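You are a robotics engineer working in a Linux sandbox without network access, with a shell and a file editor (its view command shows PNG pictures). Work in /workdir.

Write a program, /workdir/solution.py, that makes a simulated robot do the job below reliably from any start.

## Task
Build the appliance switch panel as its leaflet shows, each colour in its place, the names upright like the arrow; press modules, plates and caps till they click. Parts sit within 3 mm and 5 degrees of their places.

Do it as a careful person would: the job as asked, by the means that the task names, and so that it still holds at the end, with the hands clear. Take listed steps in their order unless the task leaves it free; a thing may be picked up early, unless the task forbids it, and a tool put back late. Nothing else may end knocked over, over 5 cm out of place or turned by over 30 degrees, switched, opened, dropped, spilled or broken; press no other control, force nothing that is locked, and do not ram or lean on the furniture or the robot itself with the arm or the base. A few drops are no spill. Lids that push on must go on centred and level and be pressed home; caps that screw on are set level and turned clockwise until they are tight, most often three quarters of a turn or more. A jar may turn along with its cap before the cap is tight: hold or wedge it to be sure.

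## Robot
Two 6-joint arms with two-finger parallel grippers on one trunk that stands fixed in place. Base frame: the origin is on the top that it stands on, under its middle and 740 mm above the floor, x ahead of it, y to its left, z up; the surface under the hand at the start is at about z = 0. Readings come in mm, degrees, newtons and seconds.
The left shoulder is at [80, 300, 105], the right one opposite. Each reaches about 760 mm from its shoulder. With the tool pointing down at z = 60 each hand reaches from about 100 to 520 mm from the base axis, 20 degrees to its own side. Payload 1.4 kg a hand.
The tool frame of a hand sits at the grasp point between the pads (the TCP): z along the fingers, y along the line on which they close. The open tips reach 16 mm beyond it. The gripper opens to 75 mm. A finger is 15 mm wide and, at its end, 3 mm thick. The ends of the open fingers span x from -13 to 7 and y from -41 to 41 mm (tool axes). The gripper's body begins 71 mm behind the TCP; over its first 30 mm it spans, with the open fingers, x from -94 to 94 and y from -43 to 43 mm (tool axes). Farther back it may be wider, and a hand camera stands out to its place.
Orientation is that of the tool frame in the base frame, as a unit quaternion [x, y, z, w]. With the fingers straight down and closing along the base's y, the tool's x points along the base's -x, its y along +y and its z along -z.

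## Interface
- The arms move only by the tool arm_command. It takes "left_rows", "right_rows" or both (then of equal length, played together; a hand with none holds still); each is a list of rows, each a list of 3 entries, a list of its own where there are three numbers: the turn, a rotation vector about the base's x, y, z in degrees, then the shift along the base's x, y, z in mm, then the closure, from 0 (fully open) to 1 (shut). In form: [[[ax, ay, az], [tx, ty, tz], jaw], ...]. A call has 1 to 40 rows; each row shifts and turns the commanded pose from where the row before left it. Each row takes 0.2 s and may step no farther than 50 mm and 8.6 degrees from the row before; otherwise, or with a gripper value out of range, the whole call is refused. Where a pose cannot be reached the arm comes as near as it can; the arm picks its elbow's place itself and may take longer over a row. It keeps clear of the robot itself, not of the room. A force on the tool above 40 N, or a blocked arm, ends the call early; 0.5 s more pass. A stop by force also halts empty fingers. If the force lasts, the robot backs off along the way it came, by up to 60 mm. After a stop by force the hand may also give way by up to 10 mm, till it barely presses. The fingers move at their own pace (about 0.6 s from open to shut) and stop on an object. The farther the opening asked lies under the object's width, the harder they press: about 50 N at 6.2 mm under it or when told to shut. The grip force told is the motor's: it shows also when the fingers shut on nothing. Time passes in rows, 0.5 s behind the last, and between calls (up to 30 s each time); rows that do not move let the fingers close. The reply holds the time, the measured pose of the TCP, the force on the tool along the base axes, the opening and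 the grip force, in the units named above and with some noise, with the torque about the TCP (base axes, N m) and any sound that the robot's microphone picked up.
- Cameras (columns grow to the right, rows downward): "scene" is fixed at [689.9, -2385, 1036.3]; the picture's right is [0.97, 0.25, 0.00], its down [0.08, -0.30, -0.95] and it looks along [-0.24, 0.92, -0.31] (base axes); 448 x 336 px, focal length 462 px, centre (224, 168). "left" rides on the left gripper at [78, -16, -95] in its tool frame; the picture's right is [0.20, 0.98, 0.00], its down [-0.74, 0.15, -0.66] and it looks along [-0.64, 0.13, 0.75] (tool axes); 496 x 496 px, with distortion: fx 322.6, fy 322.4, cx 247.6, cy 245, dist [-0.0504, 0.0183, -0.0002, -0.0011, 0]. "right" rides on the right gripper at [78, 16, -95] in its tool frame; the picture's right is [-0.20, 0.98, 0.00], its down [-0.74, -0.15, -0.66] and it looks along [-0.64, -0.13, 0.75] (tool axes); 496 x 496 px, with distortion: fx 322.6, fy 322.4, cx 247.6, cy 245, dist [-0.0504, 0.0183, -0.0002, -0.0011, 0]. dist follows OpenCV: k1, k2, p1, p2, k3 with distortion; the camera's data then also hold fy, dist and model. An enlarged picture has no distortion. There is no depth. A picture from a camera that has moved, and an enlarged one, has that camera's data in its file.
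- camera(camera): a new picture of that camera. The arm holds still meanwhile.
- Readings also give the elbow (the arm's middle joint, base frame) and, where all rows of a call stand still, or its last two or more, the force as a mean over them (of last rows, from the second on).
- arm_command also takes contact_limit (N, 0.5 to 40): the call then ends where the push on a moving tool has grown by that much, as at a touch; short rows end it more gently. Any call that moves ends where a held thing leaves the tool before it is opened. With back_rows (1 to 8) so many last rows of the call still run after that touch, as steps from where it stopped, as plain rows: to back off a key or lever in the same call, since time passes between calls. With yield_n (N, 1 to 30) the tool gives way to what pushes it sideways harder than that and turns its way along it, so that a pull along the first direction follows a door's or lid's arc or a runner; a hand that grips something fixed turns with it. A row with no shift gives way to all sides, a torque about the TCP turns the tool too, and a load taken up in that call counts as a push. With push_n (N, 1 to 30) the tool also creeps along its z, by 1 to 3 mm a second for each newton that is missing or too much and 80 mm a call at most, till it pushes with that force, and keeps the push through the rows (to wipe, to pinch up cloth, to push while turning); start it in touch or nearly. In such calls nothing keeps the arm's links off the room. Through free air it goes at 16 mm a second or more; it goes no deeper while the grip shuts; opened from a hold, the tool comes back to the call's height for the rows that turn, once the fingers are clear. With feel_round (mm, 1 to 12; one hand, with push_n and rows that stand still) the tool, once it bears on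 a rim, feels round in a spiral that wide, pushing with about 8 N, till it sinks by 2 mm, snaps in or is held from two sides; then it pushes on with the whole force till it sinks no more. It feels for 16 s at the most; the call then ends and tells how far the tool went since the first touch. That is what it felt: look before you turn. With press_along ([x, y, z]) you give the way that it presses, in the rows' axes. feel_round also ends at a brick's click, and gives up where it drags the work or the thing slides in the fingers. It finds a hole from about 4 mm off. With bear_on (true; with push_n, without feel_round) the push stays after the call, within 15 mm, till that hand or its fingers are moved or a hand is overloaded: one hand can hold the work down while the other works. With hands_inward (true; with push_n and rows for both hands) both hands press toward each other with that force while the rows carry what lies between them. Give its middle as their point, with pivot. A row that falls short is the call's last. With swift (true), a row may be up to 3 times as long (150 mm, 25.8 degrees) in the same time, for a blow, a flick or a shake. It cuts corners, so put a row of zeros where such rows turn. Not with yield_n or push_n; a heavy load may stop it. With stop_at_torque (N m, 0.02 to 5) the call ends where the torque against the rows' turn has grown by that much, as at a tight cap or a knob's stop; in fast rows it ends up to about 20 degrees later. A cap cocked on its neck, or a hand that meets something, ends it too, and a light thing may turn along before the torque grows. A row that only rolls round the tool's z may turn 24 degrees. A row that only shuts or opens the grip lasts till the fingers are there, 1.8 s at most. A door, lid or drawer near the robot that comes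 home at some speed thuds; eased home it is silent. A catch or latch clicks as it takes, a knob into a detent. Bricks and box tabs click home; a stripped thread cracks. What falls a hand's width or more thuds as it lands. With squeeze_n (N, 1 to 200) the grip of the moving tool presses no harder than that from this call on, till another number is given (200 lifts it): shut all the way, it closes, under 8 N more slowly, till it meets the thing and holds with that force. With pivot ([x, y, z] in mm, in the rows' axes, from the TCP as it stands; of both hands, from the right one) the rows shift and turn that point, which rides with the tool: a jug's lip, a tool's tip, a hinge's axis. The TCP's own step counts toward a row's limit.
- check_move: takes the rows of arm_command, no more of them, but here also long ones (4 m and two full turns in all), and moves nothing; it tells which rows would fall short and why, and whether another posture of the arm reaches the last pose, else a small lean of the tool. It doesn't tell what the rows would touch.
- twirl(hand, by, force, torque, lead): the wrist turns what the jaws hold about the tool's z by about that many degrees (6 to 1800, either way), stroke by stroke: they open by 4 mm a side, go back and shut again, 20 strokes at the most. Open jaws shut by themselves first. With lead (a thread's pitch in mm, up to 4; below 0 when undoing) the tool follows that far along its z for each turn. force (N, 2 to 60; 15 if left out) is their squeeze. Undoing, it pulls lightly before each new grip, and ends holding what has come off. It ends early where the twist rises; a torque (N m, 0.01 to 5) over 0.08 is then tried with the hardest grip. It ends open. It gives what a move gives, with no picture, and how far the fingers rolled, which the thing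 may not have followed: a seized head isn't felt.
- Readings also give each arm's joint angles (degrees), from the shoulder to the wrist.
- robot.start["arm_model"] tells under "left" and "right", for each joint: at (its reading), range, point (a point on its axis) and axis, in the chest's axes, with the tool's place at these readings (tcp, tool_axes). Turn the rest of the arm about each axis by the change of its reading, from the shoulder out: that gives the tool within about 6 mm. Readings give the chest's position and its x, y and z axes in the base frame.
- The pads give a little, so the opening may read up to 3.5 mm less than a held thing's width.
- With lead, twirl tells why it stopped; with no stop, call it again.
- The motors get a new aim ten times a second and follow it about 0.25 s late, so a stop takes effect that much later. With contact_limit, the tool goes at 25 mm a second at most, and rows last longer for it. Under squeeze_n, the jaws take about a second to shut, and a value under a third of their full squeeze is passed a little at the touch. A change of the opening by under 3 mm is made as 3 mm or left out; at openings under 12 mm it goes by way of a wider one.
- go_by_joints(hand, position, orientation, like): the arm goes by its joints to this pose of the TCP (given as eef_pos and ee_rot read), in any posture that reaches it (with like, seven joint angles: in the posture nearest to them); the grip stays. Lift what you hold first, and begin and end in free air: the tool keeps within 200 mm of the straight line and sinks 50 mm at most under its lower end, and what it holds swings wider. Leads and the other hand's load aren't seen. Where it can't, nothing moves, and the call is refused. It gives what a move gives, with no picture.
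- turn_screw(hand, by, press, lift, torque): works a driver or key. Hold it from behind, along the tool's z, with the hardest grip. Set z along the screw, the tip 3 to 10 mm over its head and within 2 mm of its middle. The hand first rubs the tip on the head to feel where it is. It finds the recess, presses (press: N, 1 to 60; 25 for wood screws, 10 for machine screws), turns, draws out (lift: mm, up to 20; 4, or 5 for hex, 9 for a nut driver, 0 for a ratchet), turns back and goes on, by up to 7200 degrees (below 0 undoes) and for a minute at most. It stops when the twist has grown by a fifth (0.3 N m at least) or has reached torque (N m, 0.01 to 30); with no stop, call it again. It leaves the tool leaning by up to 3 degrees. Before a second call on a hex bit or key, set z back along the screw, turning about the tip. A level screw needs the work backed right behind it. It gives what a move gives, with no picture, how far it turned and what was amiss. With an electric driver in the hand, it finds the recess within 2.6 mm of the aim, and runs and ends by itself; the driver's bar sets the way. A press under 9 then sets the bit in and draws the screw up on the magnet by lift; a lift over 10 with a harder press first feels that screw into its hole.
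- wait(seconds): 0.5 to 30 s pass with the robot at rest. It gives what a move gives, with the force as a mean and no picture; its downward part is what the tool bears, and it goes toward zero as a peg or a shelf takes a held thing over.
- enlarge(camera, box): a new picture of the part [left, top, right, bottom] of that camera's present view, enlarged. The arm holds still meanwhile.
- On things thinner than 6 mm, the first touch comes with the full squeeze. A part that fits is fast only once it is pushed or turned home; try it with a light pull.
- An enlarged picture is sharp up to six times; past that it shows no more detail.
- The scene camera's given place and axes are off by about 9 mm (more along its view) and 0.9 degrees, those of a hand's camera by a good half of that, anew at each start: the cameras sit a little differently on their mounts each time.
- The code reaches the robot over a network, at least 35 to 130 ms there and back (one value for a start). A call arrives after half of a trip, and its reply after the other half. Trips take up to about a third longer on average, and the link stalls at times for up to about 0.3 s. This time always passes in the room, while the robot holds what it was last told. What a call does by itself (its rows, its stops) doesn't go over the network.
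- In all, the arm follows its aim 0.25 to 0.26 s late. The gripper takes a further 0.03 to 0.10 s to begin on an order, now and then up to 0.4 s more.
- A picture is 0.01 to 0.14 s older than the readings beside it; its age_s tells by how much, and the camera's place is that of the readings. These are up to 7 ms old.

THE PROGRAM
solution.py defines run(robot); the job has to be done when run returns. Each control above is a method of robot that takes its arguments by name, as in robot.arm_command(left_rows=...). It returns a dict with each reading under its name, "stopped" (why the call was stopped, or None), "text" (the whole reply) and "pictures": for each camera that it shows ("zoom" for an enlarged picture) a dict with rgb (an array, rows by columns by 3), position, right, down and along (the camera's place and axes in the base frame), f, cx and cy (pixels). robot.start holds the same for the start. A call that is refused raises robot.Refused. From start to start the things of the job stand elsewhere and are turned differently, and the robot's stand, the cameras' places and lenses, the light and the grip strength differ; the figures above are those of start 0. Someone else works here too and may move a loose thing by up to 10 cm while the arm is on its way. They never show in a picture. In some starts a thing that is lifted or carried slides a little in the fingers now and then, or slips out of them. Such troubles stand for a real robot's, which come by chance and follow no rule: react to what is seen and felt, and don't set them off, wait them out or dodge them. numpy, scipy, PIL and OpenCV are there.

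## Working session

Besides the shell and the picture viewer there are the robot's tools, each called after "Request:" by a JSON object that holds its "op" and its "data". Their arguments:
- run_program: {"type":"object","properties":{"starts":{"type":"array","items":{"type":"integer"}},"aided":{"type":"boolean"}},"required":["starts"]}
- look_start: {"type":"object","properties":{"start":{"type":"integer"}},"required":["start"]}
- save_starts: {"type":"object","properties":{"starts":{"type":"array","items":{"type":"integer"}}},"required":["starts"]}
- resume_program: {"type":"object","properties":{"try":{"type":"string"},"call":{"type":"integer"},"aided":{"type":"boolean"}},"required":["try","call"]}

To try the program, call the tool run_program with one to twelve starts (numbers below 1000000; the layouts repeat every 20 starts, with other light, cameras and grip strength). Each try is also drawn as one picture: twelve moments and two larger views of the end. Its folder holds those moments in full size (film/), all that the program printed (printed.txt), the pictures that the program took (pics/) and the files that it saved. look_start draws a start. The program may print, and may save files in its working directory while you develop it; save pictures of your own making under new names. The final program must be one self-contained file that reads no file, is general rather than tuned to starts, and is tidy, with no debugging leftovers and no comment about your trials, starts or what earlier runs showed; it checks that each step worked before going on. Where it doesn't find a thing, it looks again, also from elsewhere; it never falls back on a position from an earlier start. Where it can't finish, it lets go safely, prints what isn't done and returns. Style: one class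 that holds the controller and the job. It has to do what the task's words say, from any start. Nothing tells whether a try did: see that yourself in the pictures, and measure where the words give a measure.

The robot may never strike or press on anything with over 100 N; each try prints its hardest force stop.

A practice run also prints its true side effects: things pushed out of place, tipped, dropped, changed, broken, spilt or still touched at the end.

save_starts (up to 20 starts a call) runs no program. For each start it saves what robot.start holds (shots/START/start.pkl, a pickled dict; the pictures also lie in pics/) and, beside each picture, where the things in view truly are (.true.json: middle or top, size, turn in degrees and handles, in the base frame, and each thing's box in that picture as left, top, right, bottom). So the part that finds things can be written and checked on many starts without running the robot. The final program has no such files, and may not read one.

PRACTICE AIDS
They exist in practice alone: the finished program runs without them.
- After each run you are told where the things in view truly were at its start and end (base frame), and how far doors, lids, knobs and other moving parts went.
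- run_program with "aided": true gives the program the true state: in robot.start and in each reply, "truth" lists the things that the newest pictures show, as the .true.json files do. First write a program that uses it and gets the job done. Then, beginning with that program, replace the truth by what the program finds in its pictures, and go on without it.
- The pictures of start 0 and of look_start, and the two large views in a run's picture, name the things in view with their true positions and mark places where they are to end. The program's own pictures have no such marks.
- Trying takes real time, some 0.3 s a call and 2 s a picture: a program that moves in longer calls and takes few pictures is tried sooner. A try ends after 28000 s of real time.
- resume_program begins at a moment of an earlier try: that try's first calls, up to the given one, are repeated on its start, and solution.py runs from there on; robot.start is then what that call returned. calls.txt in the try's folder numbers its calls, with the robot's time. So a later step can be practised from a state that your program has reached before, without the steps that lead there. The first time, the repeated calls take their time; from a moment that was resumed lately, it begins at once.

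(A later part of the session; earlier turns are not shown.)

```bash
cd /workdir/dev; cat p2_arm.py
```

```text
class PanelBuilder:
    """The right arm's controller and the job."""

    def __init__(self, robot):
        self.robot = robot
        self.reply = robot.start
        self.clicked = False

        model = robot.start["arm_model"]["right"]
        self.joint_numbers = [k for k, axis in enumerate(model["axis"]) if np.any(axis)]
        chest = pose(squared(np.array(robot.start["chest axes"]).T), robot.start["chest position"])
        axes = np.array(model["axis"], float)[self.joint_numbers] @ chest[:3, :3].T
        self.joint_axes = axes / np.linalg.norm(axes, axis=1, keepdims=True)
        self.joint_points = carry(chest, np.array(model["point"])[self.joint_numbers])
        self.joint_zero = np.array(model["at"], float)[self.joint_numbers]
        self.joint_range = np.array(model["range"], float)[self.joint_numbers]
        self.tool_zero = chest @ pose(squared(np.array(model["tool_axes"]).T), model["tcp"])

        self.joints = self.read_joints()        # as read
        self.bias = np.zeros(6)                 # true angles less the read ones, over all postures
        self.offsets = np.zeros(6)              # the same in the last picture
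        self.sightings = []                     # postures, and the tool's pose as seen in them
        self.aim = self.forward(self.joints)    # the commanded pose, base frame
        self.lag = np.tile(FRICTION, (2, 1))    # the friction as learnt, each way
        self.jaw = 0.0

        self.kit = np.eye(4)                    # the kit in the base frame
        self.view = make_view(robot.start["pictures"]["right"])
        self.mount = inverse(self.read_tool()) @ self.view.read     # the camera in the tool's frame
        self.balance = np.ones(3)               # takes out the camera's colour cast
        self.board, self.panel = new_thing("board", np.eye(4)), new_thing("panel", np.eye(4))
        self.things = [self.board, self.panel]
        self.steps = []
        self.search_turns = itertools.cycle((0, -60, 30, -90))     # each search begins from another side
        self.held, self.grip = None, None       # the part in the hand, and its pose in the tool's frame
        self.grip_share = 0.0                   # how well its edges were last seen
        self.grip_width = 0.0

    # ------------------------------------------------------------------ kinematics

    def read_tool(self):
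        return pose(Rotation.from_quat(self.reply["right_ee_rot"]).as_matrix(), self.reply["right_eef_pos"])

    def read_joints(self):
        """The joint angles, made finer than they are told by the tool's pose."""
        angles = np.array(self.reply["right_joint angles"], float)[self.joint_numbers]
        tool, rates = self.forward(angles), self.jacobian(angles)
        weights = np.r_[[10.0] * 3, [14.0] * 3]
        system = np.vstack([rates * weights[:, None], 14 * np.eye(6)])
        wanted = np.r_[gap(tool, self.read_tool()) * weights, np.zeros(6)]
        return angles + np.linalg.lstsq(system, wanted, rcond=None)[0]

    def links(self, angles):
        """The motion of each link from the model's posture, from the shoulder out."""
        turns = Rotation.from_rotvec(self.joint_axes * (angles - self.joint_zero)[:, None], degrees=True).as_matrix()
        steps = [pose(turn, point - turn @ point) for turn, point in zip(turns, self.joint_points)]
        return list(itertools.accumulate(steps, np.matmul))

    def forward(self, angles):
        return self.links(angles)[-1] @ self.tool_zero

    def jacobian(self, angles, point=None):
        """The shift of a point on the tool (the TCP by default) and the turn for a degree of each joint."""
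        links = self.links(angles)
        point = (links[-1] @ self.tool_zero)[:3, 3] if point is None else point
        axes = np.array([link[:3, :3] @ axis for link, axis in zip(links, self.joint_axes)])
        places = np.array([carry(link, place) for link, place in zip(links, self.joint_points)])
        return np.c_[np.radians(np.cross(axes, point - places)), axes].T

    def solve(self, goal, angles):
        """The joint angles near the given ones for a tool pose in the base frame, or None."""
        angles = np.array(angles, float)
        for _ in range(40):
            error = gap(self.forward(angles), goal)
            if np.abs(error).max() < 0.005:
                return angles
            rates = self.jacobian(angles)
            step = np.linalg.solve(rates.T @ rates + 1e-4 * np.eye(6), rates.T @ error)
            angles += step / max(1.0, np.abs(step).max() / 20)
            angles[2] = max(angles[2], 15.0)
        return None

    def posture(self, tool, margin=1.5):
        """The readings at which the tool truly has this pose, or None if the arm can't take it."""
        goal = self.kit @ tool
        bearing = np.degrees(np.arctan2(*(goal[:2, 3] - self.joint_points[0, :2])[::-1]))
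        roll = (bearing - heading(goal)) % 360 - 180
        angles = self.solve(goal, (bearing, 20, 85, 65, 90, roll))
        if angles is None:
            return None
        angles -= self.offsets
        inside = (angles > self.joint_range[:, 0] + margin) & (angles < self.joint_range[:, 1] - margin)
        return angles if inside.all() and angles[2] > 20 + 2.5 * margin else None

    def easy_posture(self, tool):
        """Like posture, but the tool leans outward as far as it must to get to its place."""
        outward = inverse(self.kit)[:3, :3] @ np.r_[(self.kit @ tool)[:2, 3] - self.joint_points[0, :2], 0]
        hinge = np.cross(outward, (0, 0, 1)) / np.linalg.norm(outward)
        for tilt in range(0, 61, 2):
            angles = self.posture(moved(tool, np.r_[0, 0, 0, hinge * tilt]), 3)
            if angles is not None:
                return angles
        raise RuntimeError("a place is out of the arm's reach")

    def learn(self, tool):
        """Takes in the tool's pose as seen. Each new posture refines the kit's place and the joints' bias."""
        if all(np.linalg.norm((angles - self.joints) * POSTURE_SCALE) > 8 for angles, _ in self.sightings):
            self.sightings.append((self.joints, tool))
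            weights, priors = np.array([1, 1, 1, 3, 3, 3.0]), np.r_[0.7, 0.7, 0.7, 0.3, 0.3, 0.3, 0, 0, 0.05, 1, 1, 0]
            for _ in range(3):
                rates, errors = [np.diag(priors)], [-priors * np.r_[self.bias, to_twist(
                    self.kit @ spin("z", -heading(self.kit)))]]
                for angles, seen in self.sightings:
                    kit_rates = np.eye(6)
                    kit_rates[:3, 3:] = np.radians(np.cross(np.eye(3), self.kit[:3, :3] @ seen[:3, 3])).T
                    rates.append(np.c_[self.jacobian(angles + self.bias), -kit_rates] * weights[:, None])
                    errors.append(gap(self.forward(angles + self.bias), self.kit @ seen) * weights)
                step = np.linalg.lstsq(np.vstack(rates), np.concatenate(errors), rcond=None)[0]
                self.bias, self.kit = self.bias + step[:6], moved(self.kit, step[6:])
        angles = self.solve(self.kit @ tool, self.joints + self.bias)
        self.offsets = self.bias if angles is None else angles - self.joints

    def tool_at(self, angles):
        return inverse(self.kit) @ self.forward(angles + self.offsets)

    def rates_at(self, point):
        """The shift of a point that rides with the tool, and the turn, for a degree of each joint."""
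        rates = self.jacobian(self.joints + self.offsets, carry(self.kit, point))
        return np.kron(np.eye(2), self.kit[:3, :3].T) @ rates

    @property
    def tool(self):
        return self.tool_at(self.joints)

    @property
    def opening(self):
        return self.reply["right_gripper_width"]

    # ------------------------------------------------------------------ motion

    def take_reply(self, reply):
        self.reply = self.listen(reply)
        self.joints = self.read_joints()

    def listen(self, reply):
        for sound in re.findall("snap|click|pop", " ".join(re.findall("^heard.*", reply["text"], re.MULTILINE))):
            self.clicked = sound != "pop"
        return reply

    def play(self, postures, **options):
        """Commands one posture a row, putting in more rows where a step would be too long."""
        rows = []
        for angles in postures:
            goal = self.forward(angles)
            step = gap(self.aim, goal)
            count = int(max(np.linalg.norm(step[:3]) / 45, np.linalg.norm(step[3:]) / 8)) + 1
            rows += [[(step[3:] / count).tolist(), (step[:3] / count).tolist(), self.jaw]] * count
            self.aim = goal
        for first in range(0, len(rows), 40):
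            self.take_reply(self.robot.arm_command(right_rows=rows[first:first + 40], **options))
            short = self.reply["stopped"] or "out of reach" in self.reply["text"]
            if short:
                self.aim = self.forward(self.joints)
            if short and not self.reply["stopped"]:
                self.anchor()
            if self.held and (self.opening < self.grip_width - 3 or "left the tool" in str(self.reply["stopped"])):
                self.take_reply(self.robot.wait(seconds=1.5))
                self.grip_width = self.opening
                if self.opening < 2:
                    raise LookupError("it slipped out of the fingers")
            if short:
                return False
        return True

    def anchor(self):
        """Commands the present aim outright, so that the rows that follow start from a known pose."""
        try:
            self.take_reply(self.robot.go_by_joints(
                hand="right", position=self.aim[:3, 3].tolist(), like=list(self.reply["right_joint angles"]),
                orientation=Rotation.from_matrix(self.aim[:3, :3]).as_quat().tolist()))
        except self.robot.Refused:
            pass

    def lead(self, step):
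        """What the command has to add to a step of the joints to overcome their friction."""
        return np.where(step > 0, self.lag[0], -self.lag[1]) * (step != 0)

    def follow(self, postures, pace=25.0):
        """Goes through the postures at so many mm a row, with the joints' friction made up for."""
        path = [self.joints]
        for goal in postures:
            start, step = path[-1], gap(self.forward(path[-1]), self.forward(goal))
            count = int(max(np.linalg.norm(step[:3]) / pace, np.abs(goal - start).max() / 7)) + 1
            path += [start + (goal - start) * k / count for k in range(1, count + 1)]
        aims = []
        for before, angles in zip(path, path[1:]):
            step = angles - before
            aims.append(angles + 0.7 * self.lead(step) * np.minimum(np.abs(step) / 0.15, 1))
        return self.play(aims + [aims[-1], path[-1]])

    def straight(self, tool, pace=12.0):
        """Moves the tool along a straight line to a pose."""
        start = self.tool
        step = gap(start, tool)
        count = int(np.linalg.norm(step[:3]) / 12) + 1
        stops = [moved(start, step * k / count) for k in range(1, count + 1)]
        postures = [self.posture(stop) for stop in stops]
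        return self.follow([self.easy_posture(stop) if angles is None else angles
                            for stop, angles in zip(stops, postures)], pace)

    def raised(self, tool):
        """The tool's pose, lifted until the hand and what it holds, should that swing, pass over everything."""
        top = max(carry(thing.pose, thing.shape.corners)[:, 2].max() for thing in self.kit_things())
        low = carry(tool, hand_points(self.opening))[:, 2].min()
        for swing in (-35, 0, 35) if self.held else ():
            low = min(low, lowest(self.held.shape, self.swung(tool, swing)))
        return shift(z=max(0.0, top + 24 - low)) @ tool

    def swung(self, tool, angle):
        """The held part's pose, had it swung by an angle between the fingertips."""
        return tool @ shift(z=FINGER_TIP - 2) @ spin("y", angle) @ shift(z=2 - FINGER_TIP) @ self.grip

    def rise(self):
        clear = self.raised(self.tool)
        return clear[2, 3] < self.tool[2, 3] + 3 or self.straight(clear, 25.0)

    def travel(self, tool):
        """Rises clear of everything and swings across to a pose, or to above it if it lies lower.

        Tells whether the arm got there.
        """
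        for _ in range(3):
            start, end = self.raised(self.tool), self.raised(tool)
            if not self.rise():
                continue
            self.offsets, self.lag = self.bias, (self.lag + FRICTION) / 2
            first, last, across = self.joints, self.easy_posture(end), []
            for share in np.linspace(0, 1, int(np.abs(last - first).max() / 6) + 2)[1:-1]:
                between = self.tool_at(first + share * (last - first))
                between[2, 3] = (1 - share) * start[2, 3] + share * end[2, 3]
                across.append(self.easy_posture(self.raised(between)))
            if self.follow(across + [last], 30.0):
                self.anchor()
                return True
        return False

    def lowered(self, point, drop):
        """The posture in which the shoulder alone has lowered a point that rides with the tool."""
        return self.joints - np.eye(6)[1] * drop / self.rates_at(point)[2, 1]

    def sink(self, point, drop):
        """Lowers a point by the shoulder alone: the other joints stick, so that it keeps its line."""
        goal = self.lowered(point, drop)
        for effort in (0.85, 1.25, 1.65):
            step = np.eye(6)[1] * (goal - self.joints)
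            if step[1] * np.sign(drop) < 0.3:
                break
            count, lead = int(abs(step[1]) / 0.3) + 1, effort * FRICTION * np.sign(step)
            self.play([self.joints + step * min(1.0, k / count) + lead for k in range(1, count + 2)])

    def push(self, point, force):
        """Presses straight down at a point, by commanding each joint past its place by its share of the force."""
        return self.play([self.joints - force * np.degrees(self.rates_at(point)[2]) / STIFFNESS] * 4)

    def can_reach(self, angles):
        """Whether the arm keeps clear of the robot's own body in a posture."""
        step = gap(self.aim, self.forward(angles))
        reply = self.robot.check_move(right_rows=[[step[3:].tolist(), step[:3].tolist(), self.jaw]])
        return "robot's body" not in reply["text"]

    def nudge(self, point, error, tolerance):
        """Lessens the error of a point on the tool with a short pulse of a few joints.

        A joint sticks and then slips by a scattered amount, so only the joints move whose gain
        outweighs their scatter. The pulses' strength is learnt from how far they went.
        """
        rates = self.rates_at(point) / tolerance[:, None]
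        wanted, best, step = error / tolerance, np.inf, np.zeros(6)
        for moving in itertools.product((False, True), repeat=6):
            used = rates[:, moving]
            sizes = (used ** 2).sum(0)
            part = np.linalg.solve(used.T @ used + np.diag(0.005 * sizes + 1e-6), used.T @ wanted)
            scatter = np.minimum(0.05 + 0.35 * np.abs(part), 0.16)
            cost = ((wanted - used @ part) ** 2).sum() + 0.6 * (sizes * scatter ** 2).sum()
            if any(moving) and cost < best:
                best, step = cost, np.zeros(6)
                step[list(moving)] = part
        before = self.joints
        self.play([before + step + self.lead(step)] * 2 + [before + step] * 2)
        self.note("      nudge", error, step, self.joints - before, self.lead(step), quiet=True)
        short = np.abs(step) - (self.joints - before) * np.sign(step)
        for k in np.nonzero(step)[0]:
            stuck = short[k] > 0.8 * abs(step[k])
            change = max(0.12, 0.5 * short[k]) if stuck else 0.5 * short[k]
            way = int(step[k] < 0)
            self.lag[way, k] = np.clip(self.lag[way, k] + np.clip(change, -0.25, 0.25), 0.1, 2 * FRICTION[k])

    def set_opening(self, opening, **options):
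        self.jaw = float(np.clip(1 - opening / FULL_OPENING, 0, 1))
        self.play([self.joints] * (6 if options else 3), **options)
```

```bash
cd /workdir/dev; cat p3_see.py
```

```text
    # ------------------------------------------------------------------ seeing

    def kit_things(self):
        """What is known of the kit, but for the part in the hand."""
        return [thing for thing in self.things if thing is not self.held and thing.kind != "leaflet"]

    def in_sight(self, view, points, things=(), far=430.0):
        """Which points lie in a view with nothing before them: not the hand, the known things or the given ones."""
        seen = carry(inverse(view.camera), points)
        pixels = project(view, seen)
        clear = (seen[:, 2] > 30) & (seen[:, 2] < far) & (pixels > 5).all(1) & (pixels < view.size - 6).all(1)
        hiders = {id(thing): (thing.shape, thing.pose) for thing in (*self.things, *things)}
        for shape, place in [(gripper_shape(self.opening), view.camera @ inverse(self.mount)), *hiders.values()]:
            back = inverse(place)
            clear[clear] = ~hidden_by(shape, carry(back, view.camera[:3, 3]), carry(back, points[clear]))
        return clear

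    def visible_edges(self, view, things):
        """The edge points of things that nothing hides in a view, and their directions."""
        parts = []
        for thing in things:
            sharp, drawn, ways = edge_points(thing.shape, carry(inverse(thing.pose), view.camera[:3, 3]))
            parts.append(np.c_[carry(thing.pose, sharp), carry(thing.pose, drawn), ways @ thing.pose[:3, :3].T])
        edges = np.vstack(parts)
        edges = edges[self.in_sight(view, edges[:, :3], things)]
        return edges[:, 3:6], edges[:, 6:]

    def colours_at(self, view, thing, points):
        """The colours of those points of a thing's surface that a view shows."""
        points = carry(thing.pose, points)
        points = points[self.in_sight(view, points, [thing])]
        return sample(view.smooth, project(view, carry(inverse(view.camera), points))) if len(points) else np.zeros((0, 3))

    def calibrate_mount(self, view):
        """Finds the camera's true place on the hand, and its colour cast, from the grey fingers in a picture."""
        _, points, ways = edge_points(gripper_shape(self.opening), self.mount[:3, 3])
        told = inverse(self.mount)
        fits = [fit_from_afar(view, points, ways, shift(z=depth) @ told, (7, 7, 7, 0.4, 0.4, 0.4), 40, 2)
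                for depth in (-14, -7, 0, 7, 14)]
        fitted, share = max(fits, key=lambda found: found[1])
        if share > 0.6:
            self.mount = inverse(fitted)
            pads = [(x, side * (self.opening / 2 + y), z) for side in (-1, 1)
                    for x, y, z in ((6, 4, -5), (6, 5, -15), (6, 8, -25), (6, 10, -35), (-10, 0, -10), (-15, 1, -20))]
            grey = np.median(sample(np.float32(view.rgb), project(view, carry(fitted, pads))), axis=0) + 4
            self.balance = grey.mean() / grey
        return share > 0.6

    def take_view(self):
        self.view = make_view(self.listen(self.robot.camera(camera="right"))["pictures"]["right"], self.balance)
        self.view.camera = self.tool @ self.mount
        if self.held:
            self.held.pose = self.tool @ self.grip
        return self.view

    def fit_camera(self, view, things, reach, spread):
        """The camera's pose from the things in a view, and the share of their edges that agrees."""
        pivot = view.camera @ inverse(self.mount)
        points, ways = self.visible_edges(view, things)
        fitted, share = fit_from_afar(view, carry(inverse(pivot), points), ways @ pivot[:3, :3],
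                                      inverse(self.mount), spread, reach)
        return pivot @ inverse(fitted), share if len(points) > 60 else 0.0

    def look(self, without=(), settled=False):
        """Takes a picture and learns from it where the hand truly is. Tells whether that worked."""
        view = self.take_view()
        things = [thing for thing in self.kit_things() if not any(thing is other for other in without)]
        searches = ((4, (1, 1, 1, 0.4, 0.4, 0.4)), (16, (3, 3, 3, 1, 1, 1)), (44, (8, 8, 8, 3, 3, 3)))
        for reach, spread in searches[0 if settled else 1:]:
            camera, view.share = self.fit_camera(view, things, reach, spread)
            if view.share > 0.55:
                break
        if view.share < 0.45:
            return False
        view.camera = camera
        self.learn(camera @ inverse(self.mount))
        if self.held:
            self.held.pose = self.tool @ self.grip
        return True

    def look_by(self, thing):
        """Like look, by the last view of one thing alone: for where nothing else is in sight."""
        camera, share = self.fit_camera(self.view, [thing], 16, (3, 3, 3, 0.3, 0.3, 0.3))
        self.note("look by", thing.kind, share)
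        if share > 0.55:
            self.view.camera = camera
            self.learn(camera @ inverse(self.mount))
        return share > 0.55

    def fit_thing(self, thing, spread, reach=0, view=None):
        """A thing's pose in a view, within reach of where it is believed to be, and the share of edges that agrees."""
        view, origin = view or self.view, thing.pose[:3, 3]
        points, ways = self.visible_edges(view, [thing])
        expected = inverse(view.camera) @ shift(*origin)
        if reach:
            pixels = min(60, round(reach * view.focal[0] / max(expected[2, 3], 50)))
            fitted, share = fit_from_afar(view, points - origin, ways, expected, spread, pixels)
        else:
            fitted, share = fit_edges(view, points - origin, ways, expected, expected, spread, (4, 3, 2, 2))
        return view.camera @ fitted @ shift(*-origin) @ thing.pose, share * min(1.0, len(points) / 40)

    def likely_poses(self, kind, groups, centre, radius, step, count):
        """The best places in the last view for each group of ways that a thing may lie, as in scan."""
        shape = SHAPES[kind]
        places, results = scan(self.view, shape, groups, centre, radius, step)
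        for group, (scores, stances) in zip(groups, results):
            few = np.argsort(-scores)[:len(scores) // 10]
            middles = places[few] + carry(group[0], shape.corners.mean(0))
            few = few[self.in_sight(self.view, middles)] if kind in KINDS else few
            for k in best_apart(scores[few], places[few], 10, count) if len(few) else ():
                yield shift(*places[few[k]]) @ group[stances[few[k]]]

    def enlarged(self, box):
        view = make_view(self.listen(self.robot.enlarge(camera="right", box=box))["pictures"]["zoom"], self.balance)
        view.camera = self.view.camera
        return view

    def close_up(self, thing):
        """An enlarged picture of a thing in the last view, or that view itself if the thing fills much of it."""
        pixels = project(self.view, carry(inverse(self.view.camera) @ thing.pose, thing.shape.corners))
        low, high = pixels.min(0), pixels.max(0)
        side = int(max((high - low).max() + 40, 90))
        if side > 260:
            return self.view
        left, top = np.clip((low + high - side) / 2, 0, self.view.size - side).astype(int).tolist()
        return self.enlarged([left, top, left + side, top + side])

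    def refit(self, thing, reach=0, view=None):
        """Brings the place of a thing that rests on something up to date. Tells whether it was seen."""
        view = view or (self.close_up(thing) if thing.kind in ("fuse", "cap") or thing.spread is ASKEW else self.view)
        place, share = self.fit_thing(thing, thing.spread, reach, view)
        self.note("refit", thing.kind, gap(thing.pose, place), share, quiet=True)
        if share > 0.55:
            thing.pose = place
        return share > 0.55

    def refit_held(self):
        """Finds the held part's pose in the fingers, where it may have slid or swung. Tells whether it was seen."""
        thing, tool, view = self.held, self.tool, self.close_up(self.held)
        place, share = self.fit_thing(thing, (1, 1, 0.3, 2, 2, 2), 2, view)
        if share < self.grip_share - 0.1:
            options = [(place, share + 0.05)]
            for swing in range(-80, 81, 8):
                thing.pose = self.swung(tool, swing)
                options.append(self.fit_thing(thing, (4, 4, 4, 5, 5, 5), 8, view if abs(swing) < 20 else self.view))
            thing.pose = max(options, key=lambda found: found[1])[0]
            place, share = self.fit_thing(thing, (2, 2, 2, 3, 3, 3), 1, self.close_up(thing))
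        self.note("held", gap(tool @ self.grip, place), share, self.grip_share, self.opening, quiet=share > 0.6 and np.abs(gap(tool @ self.grip, place) / (1, 1, 1, 2, 2, 2)).max() < 1.5)
        if share > 0.5:
            self.grip, self.grip_share = inverse(tool) @ place, share
        thing.pose = tool @ self.grip
        return share > 0.4

    def bearing(self, point):
        """The heading from the shoulder to a point."""
        away = np.subtract(point[:2], carry(inverse(self.kit), self.joint_points[0])[:2])
        return np.degrees(np.arctan2(away[1], away[0]))

    def lookout(self, target, distance, turn=0.0):
        """The tool's pose from which a point lies in the clear part of the picture, or None."""
        for _, pitch, share in sorted((pitch + 90 * abs(1 - share), pitch, share) for pitch in range(0, 61, 3)
                                      for share in (0.7, 0.8, 0.9, 1.0, 1.2, 1.5)):
            aim = self.mount[:3, 3] + share * distance * np.array([-0.36, -0.07, 0.93])
            tool = shift(*target) @ pointing_down(self.bearing(target), pitch) @ spin("z", -turn) @ shift(*-aim)
            if self.posture(self.raised(tool), 4) is not None:
                return self.raised(tool)
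        return None
```

```bash
cd /workdir/dev; cat p4_find.py
```

```text
    # ------------------------------------------------------------------ finding

    def find_kit(self):
        """Looks round the shoulder until the panel is seen, and takes the kit's frame from it."""
        calibrated = self.calibrate_mount(self.view)
        self.straight(shift(z=50) @ self.tool, 25.0)
        for reach, turn in itertools.product((300, 420), (0, -45, 45, -90)):
            self.kit, self.sightings = np.eye(4), []
            tool = self.lookout(self.joint_points[0] * (1, 1, 0) + carry(spin("z", turn), (reach, 0, 30)), 320)
            if tool is None or not self.travel(tool):
                continue
            calibrated = calibrated or self.calibrate_mount(self.take_view())
            view = self.take_view()
            read, fits = view.camera, []
            for kit in guess_kits(view):
                view.camera = inverse(kit) @ read
                view.camera = self.fit_camera(view, self.things, 44, (15, 15, 15, 4, 4, 4))[0]
                fits.append(self.fit_camera(view, self.things, 8, (3, 3, 3, 1, 1, 1)))
            view.camera, share = max(fits, key=lambda found: found[1], default=(read, 0.0))
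            if share > 0.65:
                self.kit = read @ inverse(view.camera)
                self.learn(view.camera @ inverse(self.mount))
                return
        raise RuntimeError("the panel was not found")

    def look_at(self, point, without=(), turn=0.0):
        """Takes the hand to where it sees a point, and looks. Tells whether that worked."""
        tool = self.lookout((*point[:2], 20.0), 290.0, turn)
        return tool is not None and self.can_reach(self.posture(tool)) and self.travel(tool) and self.look(without)

    def move_panel(self, place):
        step = place @ inverse(self.panel.pose)
        for thing in self.things:
            if thing.on_panel:
                thing.pose = step @ thing.pose

    def find_panel(self):
        """Looks whether the panel has been shifted on the board, and if so where to."""
        before = self.panel.pose
        for aside in (0, 120, -120):
            if not self.look_at(before[:2, 3] + (aside, 0), [thing for thing in self.things if thing.on_panel]):
                continue
            stances = [spin("z", heading(before) + yaw) for yaw in range(-45, 46, 3)]
            fits = [self.fit_thing(self.panel, ON_LEVEL, 3)]
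            for place, _ in scan(self.view, self.panel.shape, stances, before[:2, 3], 110, 4) if fits[0][1] < 0.65 else ():
                self.move_panel(place)
                fits.append(self.fit_thing(self.panel, ON_LEVEL, 4))
            place, share = max(fits, key=lambda found: found[1])
            self.note("panel", gap(before, place), share, quiet=share > 0.6 and np.abs(gap(before, place)).max() < 1)
            self.move_panel(place if share > 0.55 and np.abs(gap(before, place)).max() > 1 else before)
            if share > 0.55:
                return

    def read_labels(self):
        """The fuses' colours, from the labels on the panel."""
        for point in ((0, -20), (0, -80), (40, -60), (-40, -60)):
            if self.look_at(point):
                labels = [self.colours_at(self.view, self.panel, grid(x + np.arange(-9, 10), LABEL_ROW + np.arange(-5, 6), TILE_TOP))
                          for x in WINDOWS]
                if min(len(label) for label in labels) > 120:
                    self.note("labels", [np.mean(colour_names(label) == "red").round(2) for label in labels], quiet=True)
                    return ["red" if np.mean(colour_names(label) == "red") > 0.12 else "black" for label in labels]
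        raise RuntimeError("the labels could not be read")

    def read_leaflet(self):
        """The switches' order, from the leaflet's pictures. The hand looks for them from over the panel."""
        for yaw, pitch in itertools.product((90, 60, 120, 30, 150), (40, 28)):
            self.travel(shift(0, -20, 190) @ pointing_down(yaw, pitch))
            self.look()
            for left in (0, 236, 118):
                order = switch_order(self.enlarged([left, 30, left + 260, 290]))
                if order:
                    return order
        raise RuntimeError("the leaflet could not be read")

    def stands_free(self, thing):
        """Whether a thing's pose can be: it rests on something, and is inside nothing."""
        edges, cores = carry(thing.pose, thing.shape.edges[:, :3]), carry(thing.pose, thing.shape.cores)
        feet = edges[edges[:, 2] < edges[:, 2].min() + 1.0] - (0, 0, 5.0 if thing.spread is ASKEW else 2.5)

        def depth(points):
            return -min(distance_to(other.shape, carry(inverse(other.pose), points)) for other in self.things)

        return depth(edges) < 2.5 and depth(cores) < 0 and (feet[:, 2].min() < 0 or depth(feet) > 0)

    def inspect(self, thing):
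        """Checks a supposed part in a close picture, and reads its colour and which way round it is."""
        view, top = self.close_up(thing), thing.shape.corners[:, 2].max()
        if not self.refit(thing, 2, view):
            return False
        angles = np.radians(np.arange(0, 360, 15))
        if thing.kind in ("fuse", "cap"):
            radius, heights = (3.0, (11, 13, 15, 17)) if thing.kind == "fuse" else (7.5, (4, 8, 12))
            patch = [(radius * np.cos(a), radius * np.sin(a), z) for a in angles for z in heights]
        elif thing.kind in ("frame", "plate"):
            patch = grid(np.arange(-68, 69, 4), (-21, 21), top)
        else:
            patch = np.vstack([grid((-4, 0, 4), (-12, -9, 9, 12), top), grid((-10.5, 10.5), (-8, 0, 8), 35.5),
                               grid((-6, 0, 6), (-15, 15), 35.5)])
        colours = self.colours_at(view, thing, patch)
        if len(colours) < 3:
            return lean(thing.pose) > 150
        name = str(colour_names(np.median(colours, axis=0)))
        self.note("inspect", thing.kind, to_twist(thing.pose).round(), name, np.median(colours, axis=0).round(), np.median(colours) / np.median(self.view.light - 25), quiet=True)
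        if thing.kind == "fuse":
            thing.colour = "red" if name == "red" else "black"
        elif thing.kind == "switch" and lean(thing.pose) < 20:
            thing.colour = name
            return name in SWITCH_COLOURS and self.read_name(thing, view)
        return thing.kind in ("fuse", "switch") or name == "grey"

    def read_name(self, thing, view):
        """Turns a switch's pose so that its name is upright: the name is on the lower half of the rocker."""
        lettering = []
        for side in (-1, 1):
            colours = self.colours_at(view, thing, grid(np.arange(-7, 7.1, 0.5), side * np.arange(4.5, 10, 0.5), MODULE_HIGH + 0.4))
            if len(colours) < 150:
                return False
            lettering.append(np.log(colours + 4).std(0).max())
        self.note("name", thing.colour, np.array(lettering), quiet=lettering[0] > 3 * lettering[1])
        if lettering[1] > lettering[0]:
            thing.pose = thing.pose @ spin("z", 180)
        return max(lettering) > 2 * min(lettering)

    def missing(self):
        return [name for name, kind in KINDS.items() if sum(thing.kind == name for thing in self.things) < kind.count]

    def loose_parts(self):
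        return [thing for thing in self.things if thing.kind in KINDS and not thing.on_panel]

    def forget(self, thing):
        self.things = [other for other in self.things if other is not thing]

    def standing_places(self, kind, centre, strayed):
        """The poses round a point at which the last view may show a part. A stray one may lie anyhow."""
        lying = rests(kind) if strayed else [] if kind == "fuse" else [np.eye(4)]
        stances = []
        for rest in lying:
            step = 4 if kind in ("frame", "plate") else 10 if lean(rest) % 180 or kind in ("switch", "holder") else 360
            span = 180 if kind == "fuse" or not lean(rest) % 180 else 360
            stances += [spin("z", self.bearing(centre) - 90 + yaw) @ rest for yaw in range(0, span, step)]
        for level in LEVELS if strayed else (BOARD_TOP, RAIL_TOP) if stances else ():
            for place, _ in scan(self.view, SHAPES[kind], [shift(z=level) @ stance for stance in stances], centre, 170, 8):
                yield place

    def seated_places(self, kind):
        """The poses that a part may have in a hole of the rack or in an open slot."""
        places = [shift(*hole, RACK_SEAT) for hole in RACK_HOLES] if kind == "fuse" else []
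        for slot in next((step for step in self.steps if not all(slot.thing for slot in step)), ()):
            if slot.kind == kind and slot.tried and not slot.thing:
                places += [shift(z=height) @ self.goal(slot) for height in {0.0, KINDS[kind].catch or 0.0}]
        return places

    def sight(self, centre, strayed):
        """Adds the missing parts that the last view shows round a point."""
        found = []
        for kind in self.missing():
            for place in self.seated_places(kind):
                thing = new_thing(kind, place)
                if np.linalg.norm(place[:2, 3] - centre) < 140:
                    found.append((max(0.5, self.fit_thing(thing, ON_LEVEL, 2)[1]) + 0.1, thing, True))
            for place in self.standing_places(kind, centre, strayed):
                thing = new_thing(kind, place)
                thing.pose, share = self.fit_thing(thing, ON_LEVEL, 3)
                if strayed and share > 0.3:
                    place, better = self.fit_thing(thing, ASKEW, 3)
                    if better > share + 0.1:
                        thing.pose, thing.spread, share = place, ASKEW, better - 0.1
                if share > 0.5 and self.stands_free(thing):
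                    self.note("seen", kind, to_twist(thing.pose).round(), share, thing.spread is ASKEW, quiet=True)
                    found.append((share, thing, False))
        for _, thing, seated in sorted(found, key=lambda entry: -entry[0]):
            taken = any(np.linalg.norm(other.pose[:3, 3] - thing.pose[:3, 3]) < 8 for other in self.loose_parts())
            if thing.kind in self.missing() and not taken and (seated or self.stands_free(thing)) and self.inspect(thing):
                self.things.insert(0 if strayed else len(self.things), thing)
                self.note("found", thing.kind, thing.colour, to_twist(thing.pose).round(), thing.spread is ASKEW, quiet=not strayed)
                self.overlay("found")

    def review(self):
        """Forgets the loose parts that should be plain in the last view and aren't there."""
        for thing in self.loose_parts():
            if thing.kind != "fuse" and self.in_sight(self.view, carry(thing.pose, thing.shape.corners), (), 380).mean() > 0.6:
                share = self.fit_thing(thing, thing.spread, 3)[1]
                self.note("review", thing.kind, thing.pose[:2, 3].round(), share, quiet=share > 0.5)
                if share < 0.35:
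                    self.forget(thing)

    def survey(self):
        for centre in BOARD_STATIONS:
            if self.missing() and self.look_at(centre):
                self.overlay("search")
                self.sight(centre, False)

    def search(self, near):
        """Looks for the missing parts from two sides round a point, then all over the board and round it."""
        self.rise()
        self.set_opening(FULL_OPENING)
        self.find_panel()
        stations = sorted(BOARD_STATIONS + OTHER_STATIONS, key=lambda point: np.linalg.norm(near[:2] - point))
        turn = next(self.search_turns)
        for centre, turn in [(near[:2], turn), (near[:2], turn + 60)] + [(centre, 0) for centre in stations]:
            if self.missing() and self.look_at(centre, (), turn):
                self.overlay("search")
                self.review()
                self.sight(centre, True)
```

```bash
cd /workdir/dev; cat p5_job.py
```

```text
    # ------------------------------------------------------------------ planning

    def room(self, tool, opening, without):
        """How near the hand comes to the table or to anything but the given thing."""
        points = carry(tool, hand_points(opening))
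        return min([points[:, 2].min()] + [distance_to(thing.shape, carry(inverse(thing.pose), points))
                                           for thing in self.things if thing is not without])

    def spare(self, tool, width, without):
        """How much wider than a part the fingers can open round it, or 0 if they don't fit at all."""
        for spare, margin in ((16, 3.0), (12, 2.5), (8, 1.5), (4, 0.2)):
            if self.room(tool, width + spare, without) > 0.1 and self.room(shift(z=3) @ tool, width + spare, without) > margin:
                return spare
        return 0

    def twist(self, tool):
        """About how far the wrist has to roll for a pose of the tool."""
        return abs(heading(spin("z", 180 - self.bearing(tool[:3, 3])) @ tool))

    def goal(self, slot):
        """Where a slot's part belongs, given where the panel or its holder has come to sit."""
        return (slot.base.thing.pose @ inverse(slot.base.place) if slot.base else self.panel.pose) @ slot.place

    def release_height(self, thing, tool, width):
        """How far above a pose of the tool the fingers have room to let a part go, or None."""
        for height in (1.5, 5.0, 8.0) if thing.kind == "fuse" else (1.5,):
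            if self.room(shift(z=height) @ tool, width + 3, thing) > 0.2:
                return height
        return None

    def can_put(self, thing, tool, width):
        """Whether the hand can bring a part down to a pose of the tool, and let go of it there."""
        return (self.posture(shift(z=KINDS[thing.kind].rim + 6) @ tool, 3) is not None
                and self.release_height(thing, tool, width) is not None)

    def can_take(self, thing, plan):
        """Whether the hand can get at a part in a plan's way. Notes in the plan how wide it may open."""
        tool = thing.pose @ plan.grasp
        taking = self.posture(tool, 4)
        if taking is None or self.posture(shift(z=12) @ tool, 2) is None:
            return False
        plan.spare = self.spare(tool, plan.width, thing)
        return plan.spare > 0 and self.can_reach(taking + (0, 0, 2, 2, 0, 0))

    def plan_seating(self, thing, goal):
        """The best way to hold a part so that it can be both taken and put in its place, or None."""
        if lean(thing.pose) < 20:
            plans = seating_plans(thing)
        else:
            plans = [plan for plan in moving_plans(thing, np.eye(4)) if thing.kind == "fuse" and plan.cost < 56]
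        options = []
        for plan, turn in itertools.product(plans, KINDS[thing.kind].turns):
            place = goal @ spin("z", turn)
            cost = (plan.cost + 0.08 * (self.twist(thing.pose @ plan.grasp) + self.twist(place @ plan.grasp))
                    + 0.3 * abs(heading(inverse(thing.pose) @ place)) * (lean(thing.pose) < 20))
            options.append((cost, plan, turn))
        barred = set()
        for _, plan, turn in sorted(options, key=lambda option: option[0]):
            if id(plan) not in barred and self.can_put(thing, goal @ spin("z", turn) @ plan.grasp, plan.width):
                if self.can_take(thing, plan):
                    plan.turn = turn
                    return plan
                barred.add(id(plan))
        return None

    def plan_moving(self, thing, most=180.0):
        """The way to hold a part that lets the hand turn it the farthest toward its best rest, or None."""
        plans = [plan for plan in moving_plans(thing, rests(thing.kind)[0]) if plan.cost < most]
        plans.sort(key=lambda plan: plan.cost + 0.03 * self.twist(thing.pose @ plan.grasp))
        return next((plan for plan in plans if self.can_take(thing, plan)), None)

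    def choose_part(self, slot):
        """A loose part for a slot and the way to hold it, or None. A part that lies on the panel goes first."""
        parts = [thing for thing in self.loose_parts() if thing.kind == slot.kind and thing.colour in (slot.colour, None)]
        parts = [thing for thing in parts if lowest(thing.shape, thing.pose) > TILE_TOP - 3] or parts
        for planner in (lambda thing: self.plan_seating(thing, self.goal(slot)), self.plan_moving):
            for thing in parts:
                plan = planner(thing)
                if plan:
                    return thing, plan
        return None

    def free_spots(self, thing, rest):
        """The poses in which a part could lie at a rest with room round it, those easiest to reach first."""
        corners = carry(rest, thing.shape.corners)
        halo = grid(*(np.linspace(low - 14, high + 14, int((high - low) / 6) + 6)
                      for low, high in zip(corners.min(0)[:2], corners.max(0)[:2])), 3.0)
        shoulder, edge = carry(inverse(self.kit), self.joint_points[0]), self.board.shape.corners.max(0)[:2]
        spots = grid(range(-340, 341, 30), range(-205, 100, 40), 0)
        spots[(np.abs(spots[:, :2]) < edge).all(1), 2] = BOARD_TOP
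        for spot in sorted(spots, key=lambda spot: abs(np.linalg.norm(spot - shoulder) - 380) - 8 * spot[2]):
            for yaw in sorted(range(0, 360, 30), key=lambda yaw: abs((yaw - self.bearing(spot) + 180) % 360 - 180)):
                place = shift(*spot) @ spin("z", yaw)
                points = carry(place, halo)
                borne = not spot[2] or (np.abs(points[:, :2]) < edge + 6).all()
                if borne and all(other is thing or distance_to(other.shape, carry(inverse(other.pose), points)) > 0
                                 for other in self.things):
                    yield place

    def ways_down(self):
        """The held part's rests that the hand can bring it near enough to, each with the pose to let go in."""
        thing = self.held
        for rest in [*rests(thing.kind), grounded(thing.shape, pointing_down(0, 0) @ self.grip)]:
            for roll in (0, 180):
                turned = grounded(thing.shape, rest @ spin("z", roll))
                along = (turned @ inverse(self.grip))[:3, 2]
                excess, hinge = np.degrees(np.arccos(np.clip(-along[2], -1, 1))) - MOST_LEAN, np.cross(along, (0, 0, -1))
                if excess < (18 if KINDS[thing.kind].count > 2 else 0):
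                    tip = max(0.0, excess) * hinge / max(np.linalg.norm(hinge), 1e-9)
                    place = grounded(thing.shape, moved(turned, np.r_[0, 0, 0, tip]))
                    low = carry(place @ inverse(self.grip), hand_points(self.opening))[:, 2].min()
                    if low > -4:
                        yield turned, shift(z=max(0.0, 0.8 - low)) @ place

    def choose_spot(self, slot=None):
        """Where and how to set the held part down: given a slot, so that it is better placed for that."""
        thing, held_at = self.held, self.held.pose
        for rest, release in self.ways_down():
            best, tried = np.allclose(rest[2, 2], rests(thing.kind)[0][2, 2]), 0
            for spot in self.free_spots(thing, rest):
                tool = spot @ release @ inverse(self.grip)
                angles = self.posture(tool, 4)
                if (angles is None or self.posture(shift(z=20) @ tool, 3) is None or self.room(tool, self.opening + 12, thing) < 0.3
                        or self.room(shift(z=4) @ tool, self.opening + 12, thing) < 3 or not self.can_reach(angles)):
                    continue
                thing.pose, tried = spot @ rest, tried + 1
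                useful = not slot or (self.plan_seating(thing, self.goal(slot)) if best else self.plan_moving(thing, 56))
                thing.pose = held_at
                if useful:
                    return spot @ release
                if tried > 24:
                    break
        return self.choose_spot() if slot else None

    # ------------------------------------------------------------------ handling

    def align(self, measure, tolerance, tries, good_enough=1.6):
        """Nudges the arm until a pose that rides with the tool meets its goal.

        measure takes a picture and gives both poses, or None if it can't tell.
        """
        tolerance = np.array(tolerance, float)
        for attempt in range(tries + 1):
            poses = measure(attempt > 0)
            if poses is None:
                return False
            error = gap(*poses)
            self.trace(attempt, error)
            if np.abs(error / tolerance).max() < 1 + (good_enough - 1) * attempt / tries:
                return True
            if attempt < tries:
                self.nudge(poses[0][:3, 3], error, tolerance)
        return False

    def take(self, thing, plan):
        """Closes the fingers on a part. Tells whether they hold it."""
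        tips = shift(z=FINGER_TIP)
        over = carry(thing.pose, thing.shape.corners)[:, 2].max() + 12 - (thing.pose @ plan.grasp @ tips)[2, 3]

        def measure(settled, rise):
            if not ((self.look([thing], settled) or self.look_by(thing)) and (settled or self.refit(thing, 6))):
                return None
            goal = shift(z=rise) @ thing.pose @ plan.grasp
            return self.tool @ tips, (self.tool_at(self.easy_posture(goal)) if rise else goal) @ tips

        self.rise()
        self.jaw = 1 - min(plan.width + plan.spare, FULL_OPENING) / FULL_OPENING
        if not self.travel(thing.pose @ plan.grasp) or measure(False, over) is None:
            return False
        self.straight(shift(z=over) @ thing.pose @ plan.grasp, 20.0)
        side = min(2.0, plan.spare / 6)
        if not self.align(lambda settled: measure(settled, over), (side, side, 4, 2.5, 2.5, 2), 12):
            return False
        self.straight(shift(z=1.5) @ thing.pose @ plan.grasp, 8.0)
        if not self.align(lambda settled: measure(settled, 0), (1.2, 1.2, 0.8, 2, 2, 2), 16, 2.0):
            return False
        self.set_opening(0, squeeze_n=KINDS[thing.kind].squeeze)
        self.look([thing])
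        spread = (2, 2, 0.15, 1, 1, 2) if lean(thing.pose) < 1 else (2, 2, 0.5, 3, 3, 3)
        place, self.grip_share = self.fit_thing(thing, spread, 4, self.close_up(thing))
        self.note("closed", self.opening, self.reply["right_grasp_force"], gap(thing.pose, place), self.grip_share, quiet=True)
        self.overlay("closed")
        if not -3.5 < self.opening - plan.width < 1.5 or self.grip_share < 0.5:
            self.set_opening(plan.width + plan.spare)
            return False
        thing.pose, self.held, self.grip, self.grip_width = place, thing, inverse(self.tool) @ place, self.opening
        self.clicked = False
        return True

    def check_fit(self, slot):
        """Looks at the held part and at its place. Tells whether both are seen, and about where they should be."""
        expected = self.tool
        self.look()
        if not self.refit_held() or not (self.view.share > 0.55 or self.look()):
            return False
        if slot.base:
            holder = slot.base.thing
            holder.pose = self.goal(slot.base)
            place, share = self.fit_thing(holder, ON_LEVEL, 0, self.close_up(holder))
            self.note("holder", gap(holder.pose, place), share, quiet=True)
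            if share > 0.55 and np.abs(gap(holder.pose, place)[:2]).max() < 1.5:
                holder.pose = place
        return self.view.share > 0.5 and np.abs(gap(expected, self.tool)[:3]).max() < 12

    def arrive(self, slot, turn):
        """Carries the held part to high above its slot. Tells whether the way down is clear."""
        self.straight(shift(z=16) @ self.tool, 4.0)
        for _ in range(2):
            if self.travel(self.goal(slot) @ spin("z", turn) @ inverse(self.grip)) and self.check_fit(slot):
                self.overlay("arrived")
                slot.tried = True
                return True
            self.note("ASTRAY", slot.name, self.view.share)
            self.overlay("astray")
            self.find_panel()
        return False

    def enter(self, slot, turn, aside):
        """Brings the held part over its place and lowers it past the rim. Tells whether it went in."""
        thing, kind = self.held, KINDS[slot.kind]

        def above(height):
            return shift(*aside, kind.rim + height) @ self.goal(slot) @ spin("z", turn)

        def measure(settled):
            if not self.look(settled=settled):
                return None
            landed = self.tool_at(self.lowered(thing.pose[:3, 3], thing.pose[2, 3] - above(0)[2, 3])) @ self.grip
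            landed[2, 3] = thing.pose[2, 3]
            return landed, above(4)

        self.straight(above(6) @ inverse(self.grip), 10.0)
        if not self.check_fit(slot):
            return False
        self.align(measure, (1.5, 1.5, 1.5, 0.8, 0.8, max(0.8, kind.fit[5])), 6)
        for _ in range(3):
            if not self.align(measure, kind.fit, 30, 2.0):
                return False
            grip = self.grip
            self.refit_held()
            if np.abs(to_twist(inverse(grip) @ self.grip) / kind.fit).max() < 1.5:
                break
        self.overlay("hover")
        self.sink(thing.pose[:3, 3], thing.pose[2, 3] - above(-6)[2, 3])
        self.look()
        self.state("sunk", above(-kind.rim))
        if thing.pose[2, 3] > above(-2.5)[2, 3]:
            self.note("STALLED", slot.name, aside, thing.pose[2, 3] - slot.place[2, 3])
            self.overlay("stalled")
        return thing.pose[2, 3] < above(-2.5)[2, 3]

    def press_home(self, slot):
        """Lowers a part that has entered its place. One with a latch is pressed firmly; tells whether it clicked."""
        thing, kind = self.held, KINDS[slot.kind]
        height = thing.pose[2, 3] - slot.place[2, 3]
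        if not kind.catch:
            release = self.release_height(thing, shift(z=-height) @ self.tool, self.opening + 1) or 1.5
            if height > release + 1.5:
                self.sink(thing.pose[:3, 3], height - release)
            return True
        if height > kind.catch + 3:
            self.straight(shift(z=kind.catch - 1 - height) @ self.tool, 3.0)
        for force in (8, 14, 20, 26, 32, 36, 40, 44):
            if force > 32 and self.clicked or not self.push(carry(self.tool, (0, 0, FINGER_TIP)), force):
                break
            self.note("push", force, self.clicked, self.reply.get("right_mean force"), gap(slot.place, self.tool @ self.grip), quiet=True)
        if not self.clicked:
            self.note("NO CLICK", slot.name)
        return self.clicked

    def let_go(self):
        """Opens the fingers as far as there is room, and draws them up."""
        thing, width = self.held, self.opening + 1
        thing.pose, self.held = self.tool @ self.grip, None
        self.play([self.joints] * 2)
        self.set_opening(width + max(3.5, min(12, self.spare(shift(z=4) @ self.tool, width, thing))))
        self.sink(self.tool[:3, 3], -8)
        self.straight(shift(z=18) @ self.tool)

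    def sits(self, thing, slot):
        """Whether the last view shows a part in a slot's place."""
        thing.pose = self.goal(slot)
        view = self.close_up(thing)
        place, share = self.fit_thing(thing, ON_LEVEL, 3, view)
        self.note("sits", slot.name, gap(thing.pose, place), share, quiet=share > 0.55 and np.abs(gap(thing.pose, place)[:3]).max() < 2)
        self.overlay("sits", view)
        return share > 0.5 and np.abs(gap(thing.pose, place)[:2]).max() < 3

    def put(self, slot, plan):
        """Takes the held part to a slot, presses it home and lets go. Tells whether it sits there."""
        thing, kind = self.held, KINDS[slot.kind]

        def goes_home(aside):
            tool = self.goal(slot) @ spin("z", plan.turn) @ inverse(self.grip)
            return (abs(self.opening - plan.width) < 3.5 and self.can_put(thing, tool, plan.width)
                    and self.enter(slot, plan.turn, aside) and self.press_home(slot))

        offs = [np.abs(gap(self.goal(slot) @ spin("z", turn), thing.pose)) for turn in kind.turns]
        if any((off < (3, 3, kind.rim - 2.5, 5, 5, 20)).all() for off in offs):
            self.press_home(slot)       # it has fallen into its slot
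        elif not (self.arrive(slot, plan.turn) and any(goes_home(aside) for aside in ASIDES)):
            return False
        self.let_go()
        self.look([thing])
        return self.sits(thing, slot) or self.clicked

    def set_down(self, slot=None):
        """Stands the held part on a free spot, as upright as the hand can turn it."""
        thing = self.held
        self.straight(shift(z=16) @ self.tool, 4.0)
        self.rise()
        self.look()
        self.refit_held()
        place = self.choose_spot(slot)
        if place is None or not self.travel(place @ inverse(self.grip)):
            raise RuntimeError(f"there is no room to set a {thing.kind} down")
        self.note("SET DOWN", thing.kind, place[:3, 3].round(), heading(place), lean(place), 180 - lean(place @ inverse(self.grip)))
        self.look()
        self.straight(shift(z=8) @ place @ inverse(self.grip))
        self.look()
        self.overlay("setdown")
        self.sink(thing.pose[:3, 3], thing.pose[2, 3] - place[2, 3] + 0.5)
        self.let_go()

    # ------------------------------------------------------------------ the job

    def try_part(self, slot, thing, plan):
        """Takes a part and seats it, or else sets it down for a better grip. Tells whether it is seated."""
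        try:
            if self.take(thing, plan) and plan.turn is not None and self.put(slot, plan):
                return True
            if self.held:
                self.set_down(slot)
        except LookupError:
            self.note("SLIPPED", slot.name, (self.tool @ self.grip)[:3, 3].round())
            thing.pose, self.held = self.tool @ self.grip, None
        return False

    def fill(self, slot):
        """Fetches a part for a slot and puts it in. A part that got away is searched for and taken anew."""
        refusals = 0
        for _ in range(10):
            choice = self.choose_part(slot)
            if choice is None:
                refusals += 1
                if refusals > 2:
                    raise RuntimeError(f"no part within reach was found for the {slot.name}")
                unfit = [thing for thing in self.loose_parts() if thing.kind == slot.kind]
            else:
                thing, plan = choice
                self.note("part", slot.name, to_twist(thing.pose).round(), to_twist(inverse(pointing_down(0, 0)) @ thing.pose @ plan.grasp).round(), plan.width, plan.spare, plan.turn, quiet=plan.turn is not None and lean(thing.pose) < 1)
                if self.try_part(slot, thing, plan):
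                    slot.thing, thing.on_panel, thing.spread = thing, True, ON_LEVEL
                    self.dump("placed")
                    return
                unfit = [thing]
            self.note("AGAIN", slot.name, [thing.pose[:3, 3].round() for thing in unfit])
            for thing in unfit:
                self.forget(thing)
            self.dump("lost")
            self.search((unfit[0] if unfit else self.panel).pose[:3, 3])
        raise RuntimeError(f"the {slot.name} could not be seated")

    def prepare(self):
        """Finds the kit, reads the labels and the leaflet, and finds the parts."""
        self.find_kit()
        labels = self.read_labels()
        self.steps = leaflet_steps(self.read_leaflet(), labels)
        self.survey()
        if self.missing():
            self.search(self.panel.pose[:3, 3])
        self.note("kit", [slot.name for slot in self.steps[1] + self.steps[4]], self.missing(), quiet=True)
        self.dump("surveyed")

    def build(self):
        for slot in itertools.chain(*self.steps):
            if not slot.thing:
                self.fill(slot)

    def check_result(self):
        """Looks at the parts that are on show. Gives the slots in which none was seen."""
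        doubtful = [slot for slot in itertools.chain(*self.steps) if slot.kind in ("switch", "plate", "cap")]
        self.find_panel()
        for turn in (0, 45, -45):
            if doubtful and self.look_at(self.panel.pose[:3, 3], (), turn):
                self.overlay("end")
                doubtful = [slot for slot in doubtful if not self.sits(slot.thing, slot)]
        return doubtful

    def withdraw(self):
        """Sets down whatever the hand holds, and lifts it clear."""
        try:
            if self.held:
                self.set_down()
        except LookupError:
            self.held = None
        self.rise()

    def run(self):
        try:
            self.prepare()
            self.build()
            doubtful = self.check_result()
            print("Not seen in place: " + ", ".join(slot.name for slot in doubtful) if doubtful else "The panel is built.")
        except (RuntimeError, self.robot.Refused) as trouble:
            open_slots = [slot.name for slot in itertools.chain(*self.steps) if not slot.thing]
            print(f"Stopped: {trouble}. Not done: {', '.join(open_slots) if self.steps else 'the whole panel'}.")
        try:
            self.withdraw()
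        except (RuntimeError, self.robot.Refused) as trouble:
            print(f"The hand is not clear: {trouble}.")


def run(robot):
    PanelBuilder(robot).run()
```

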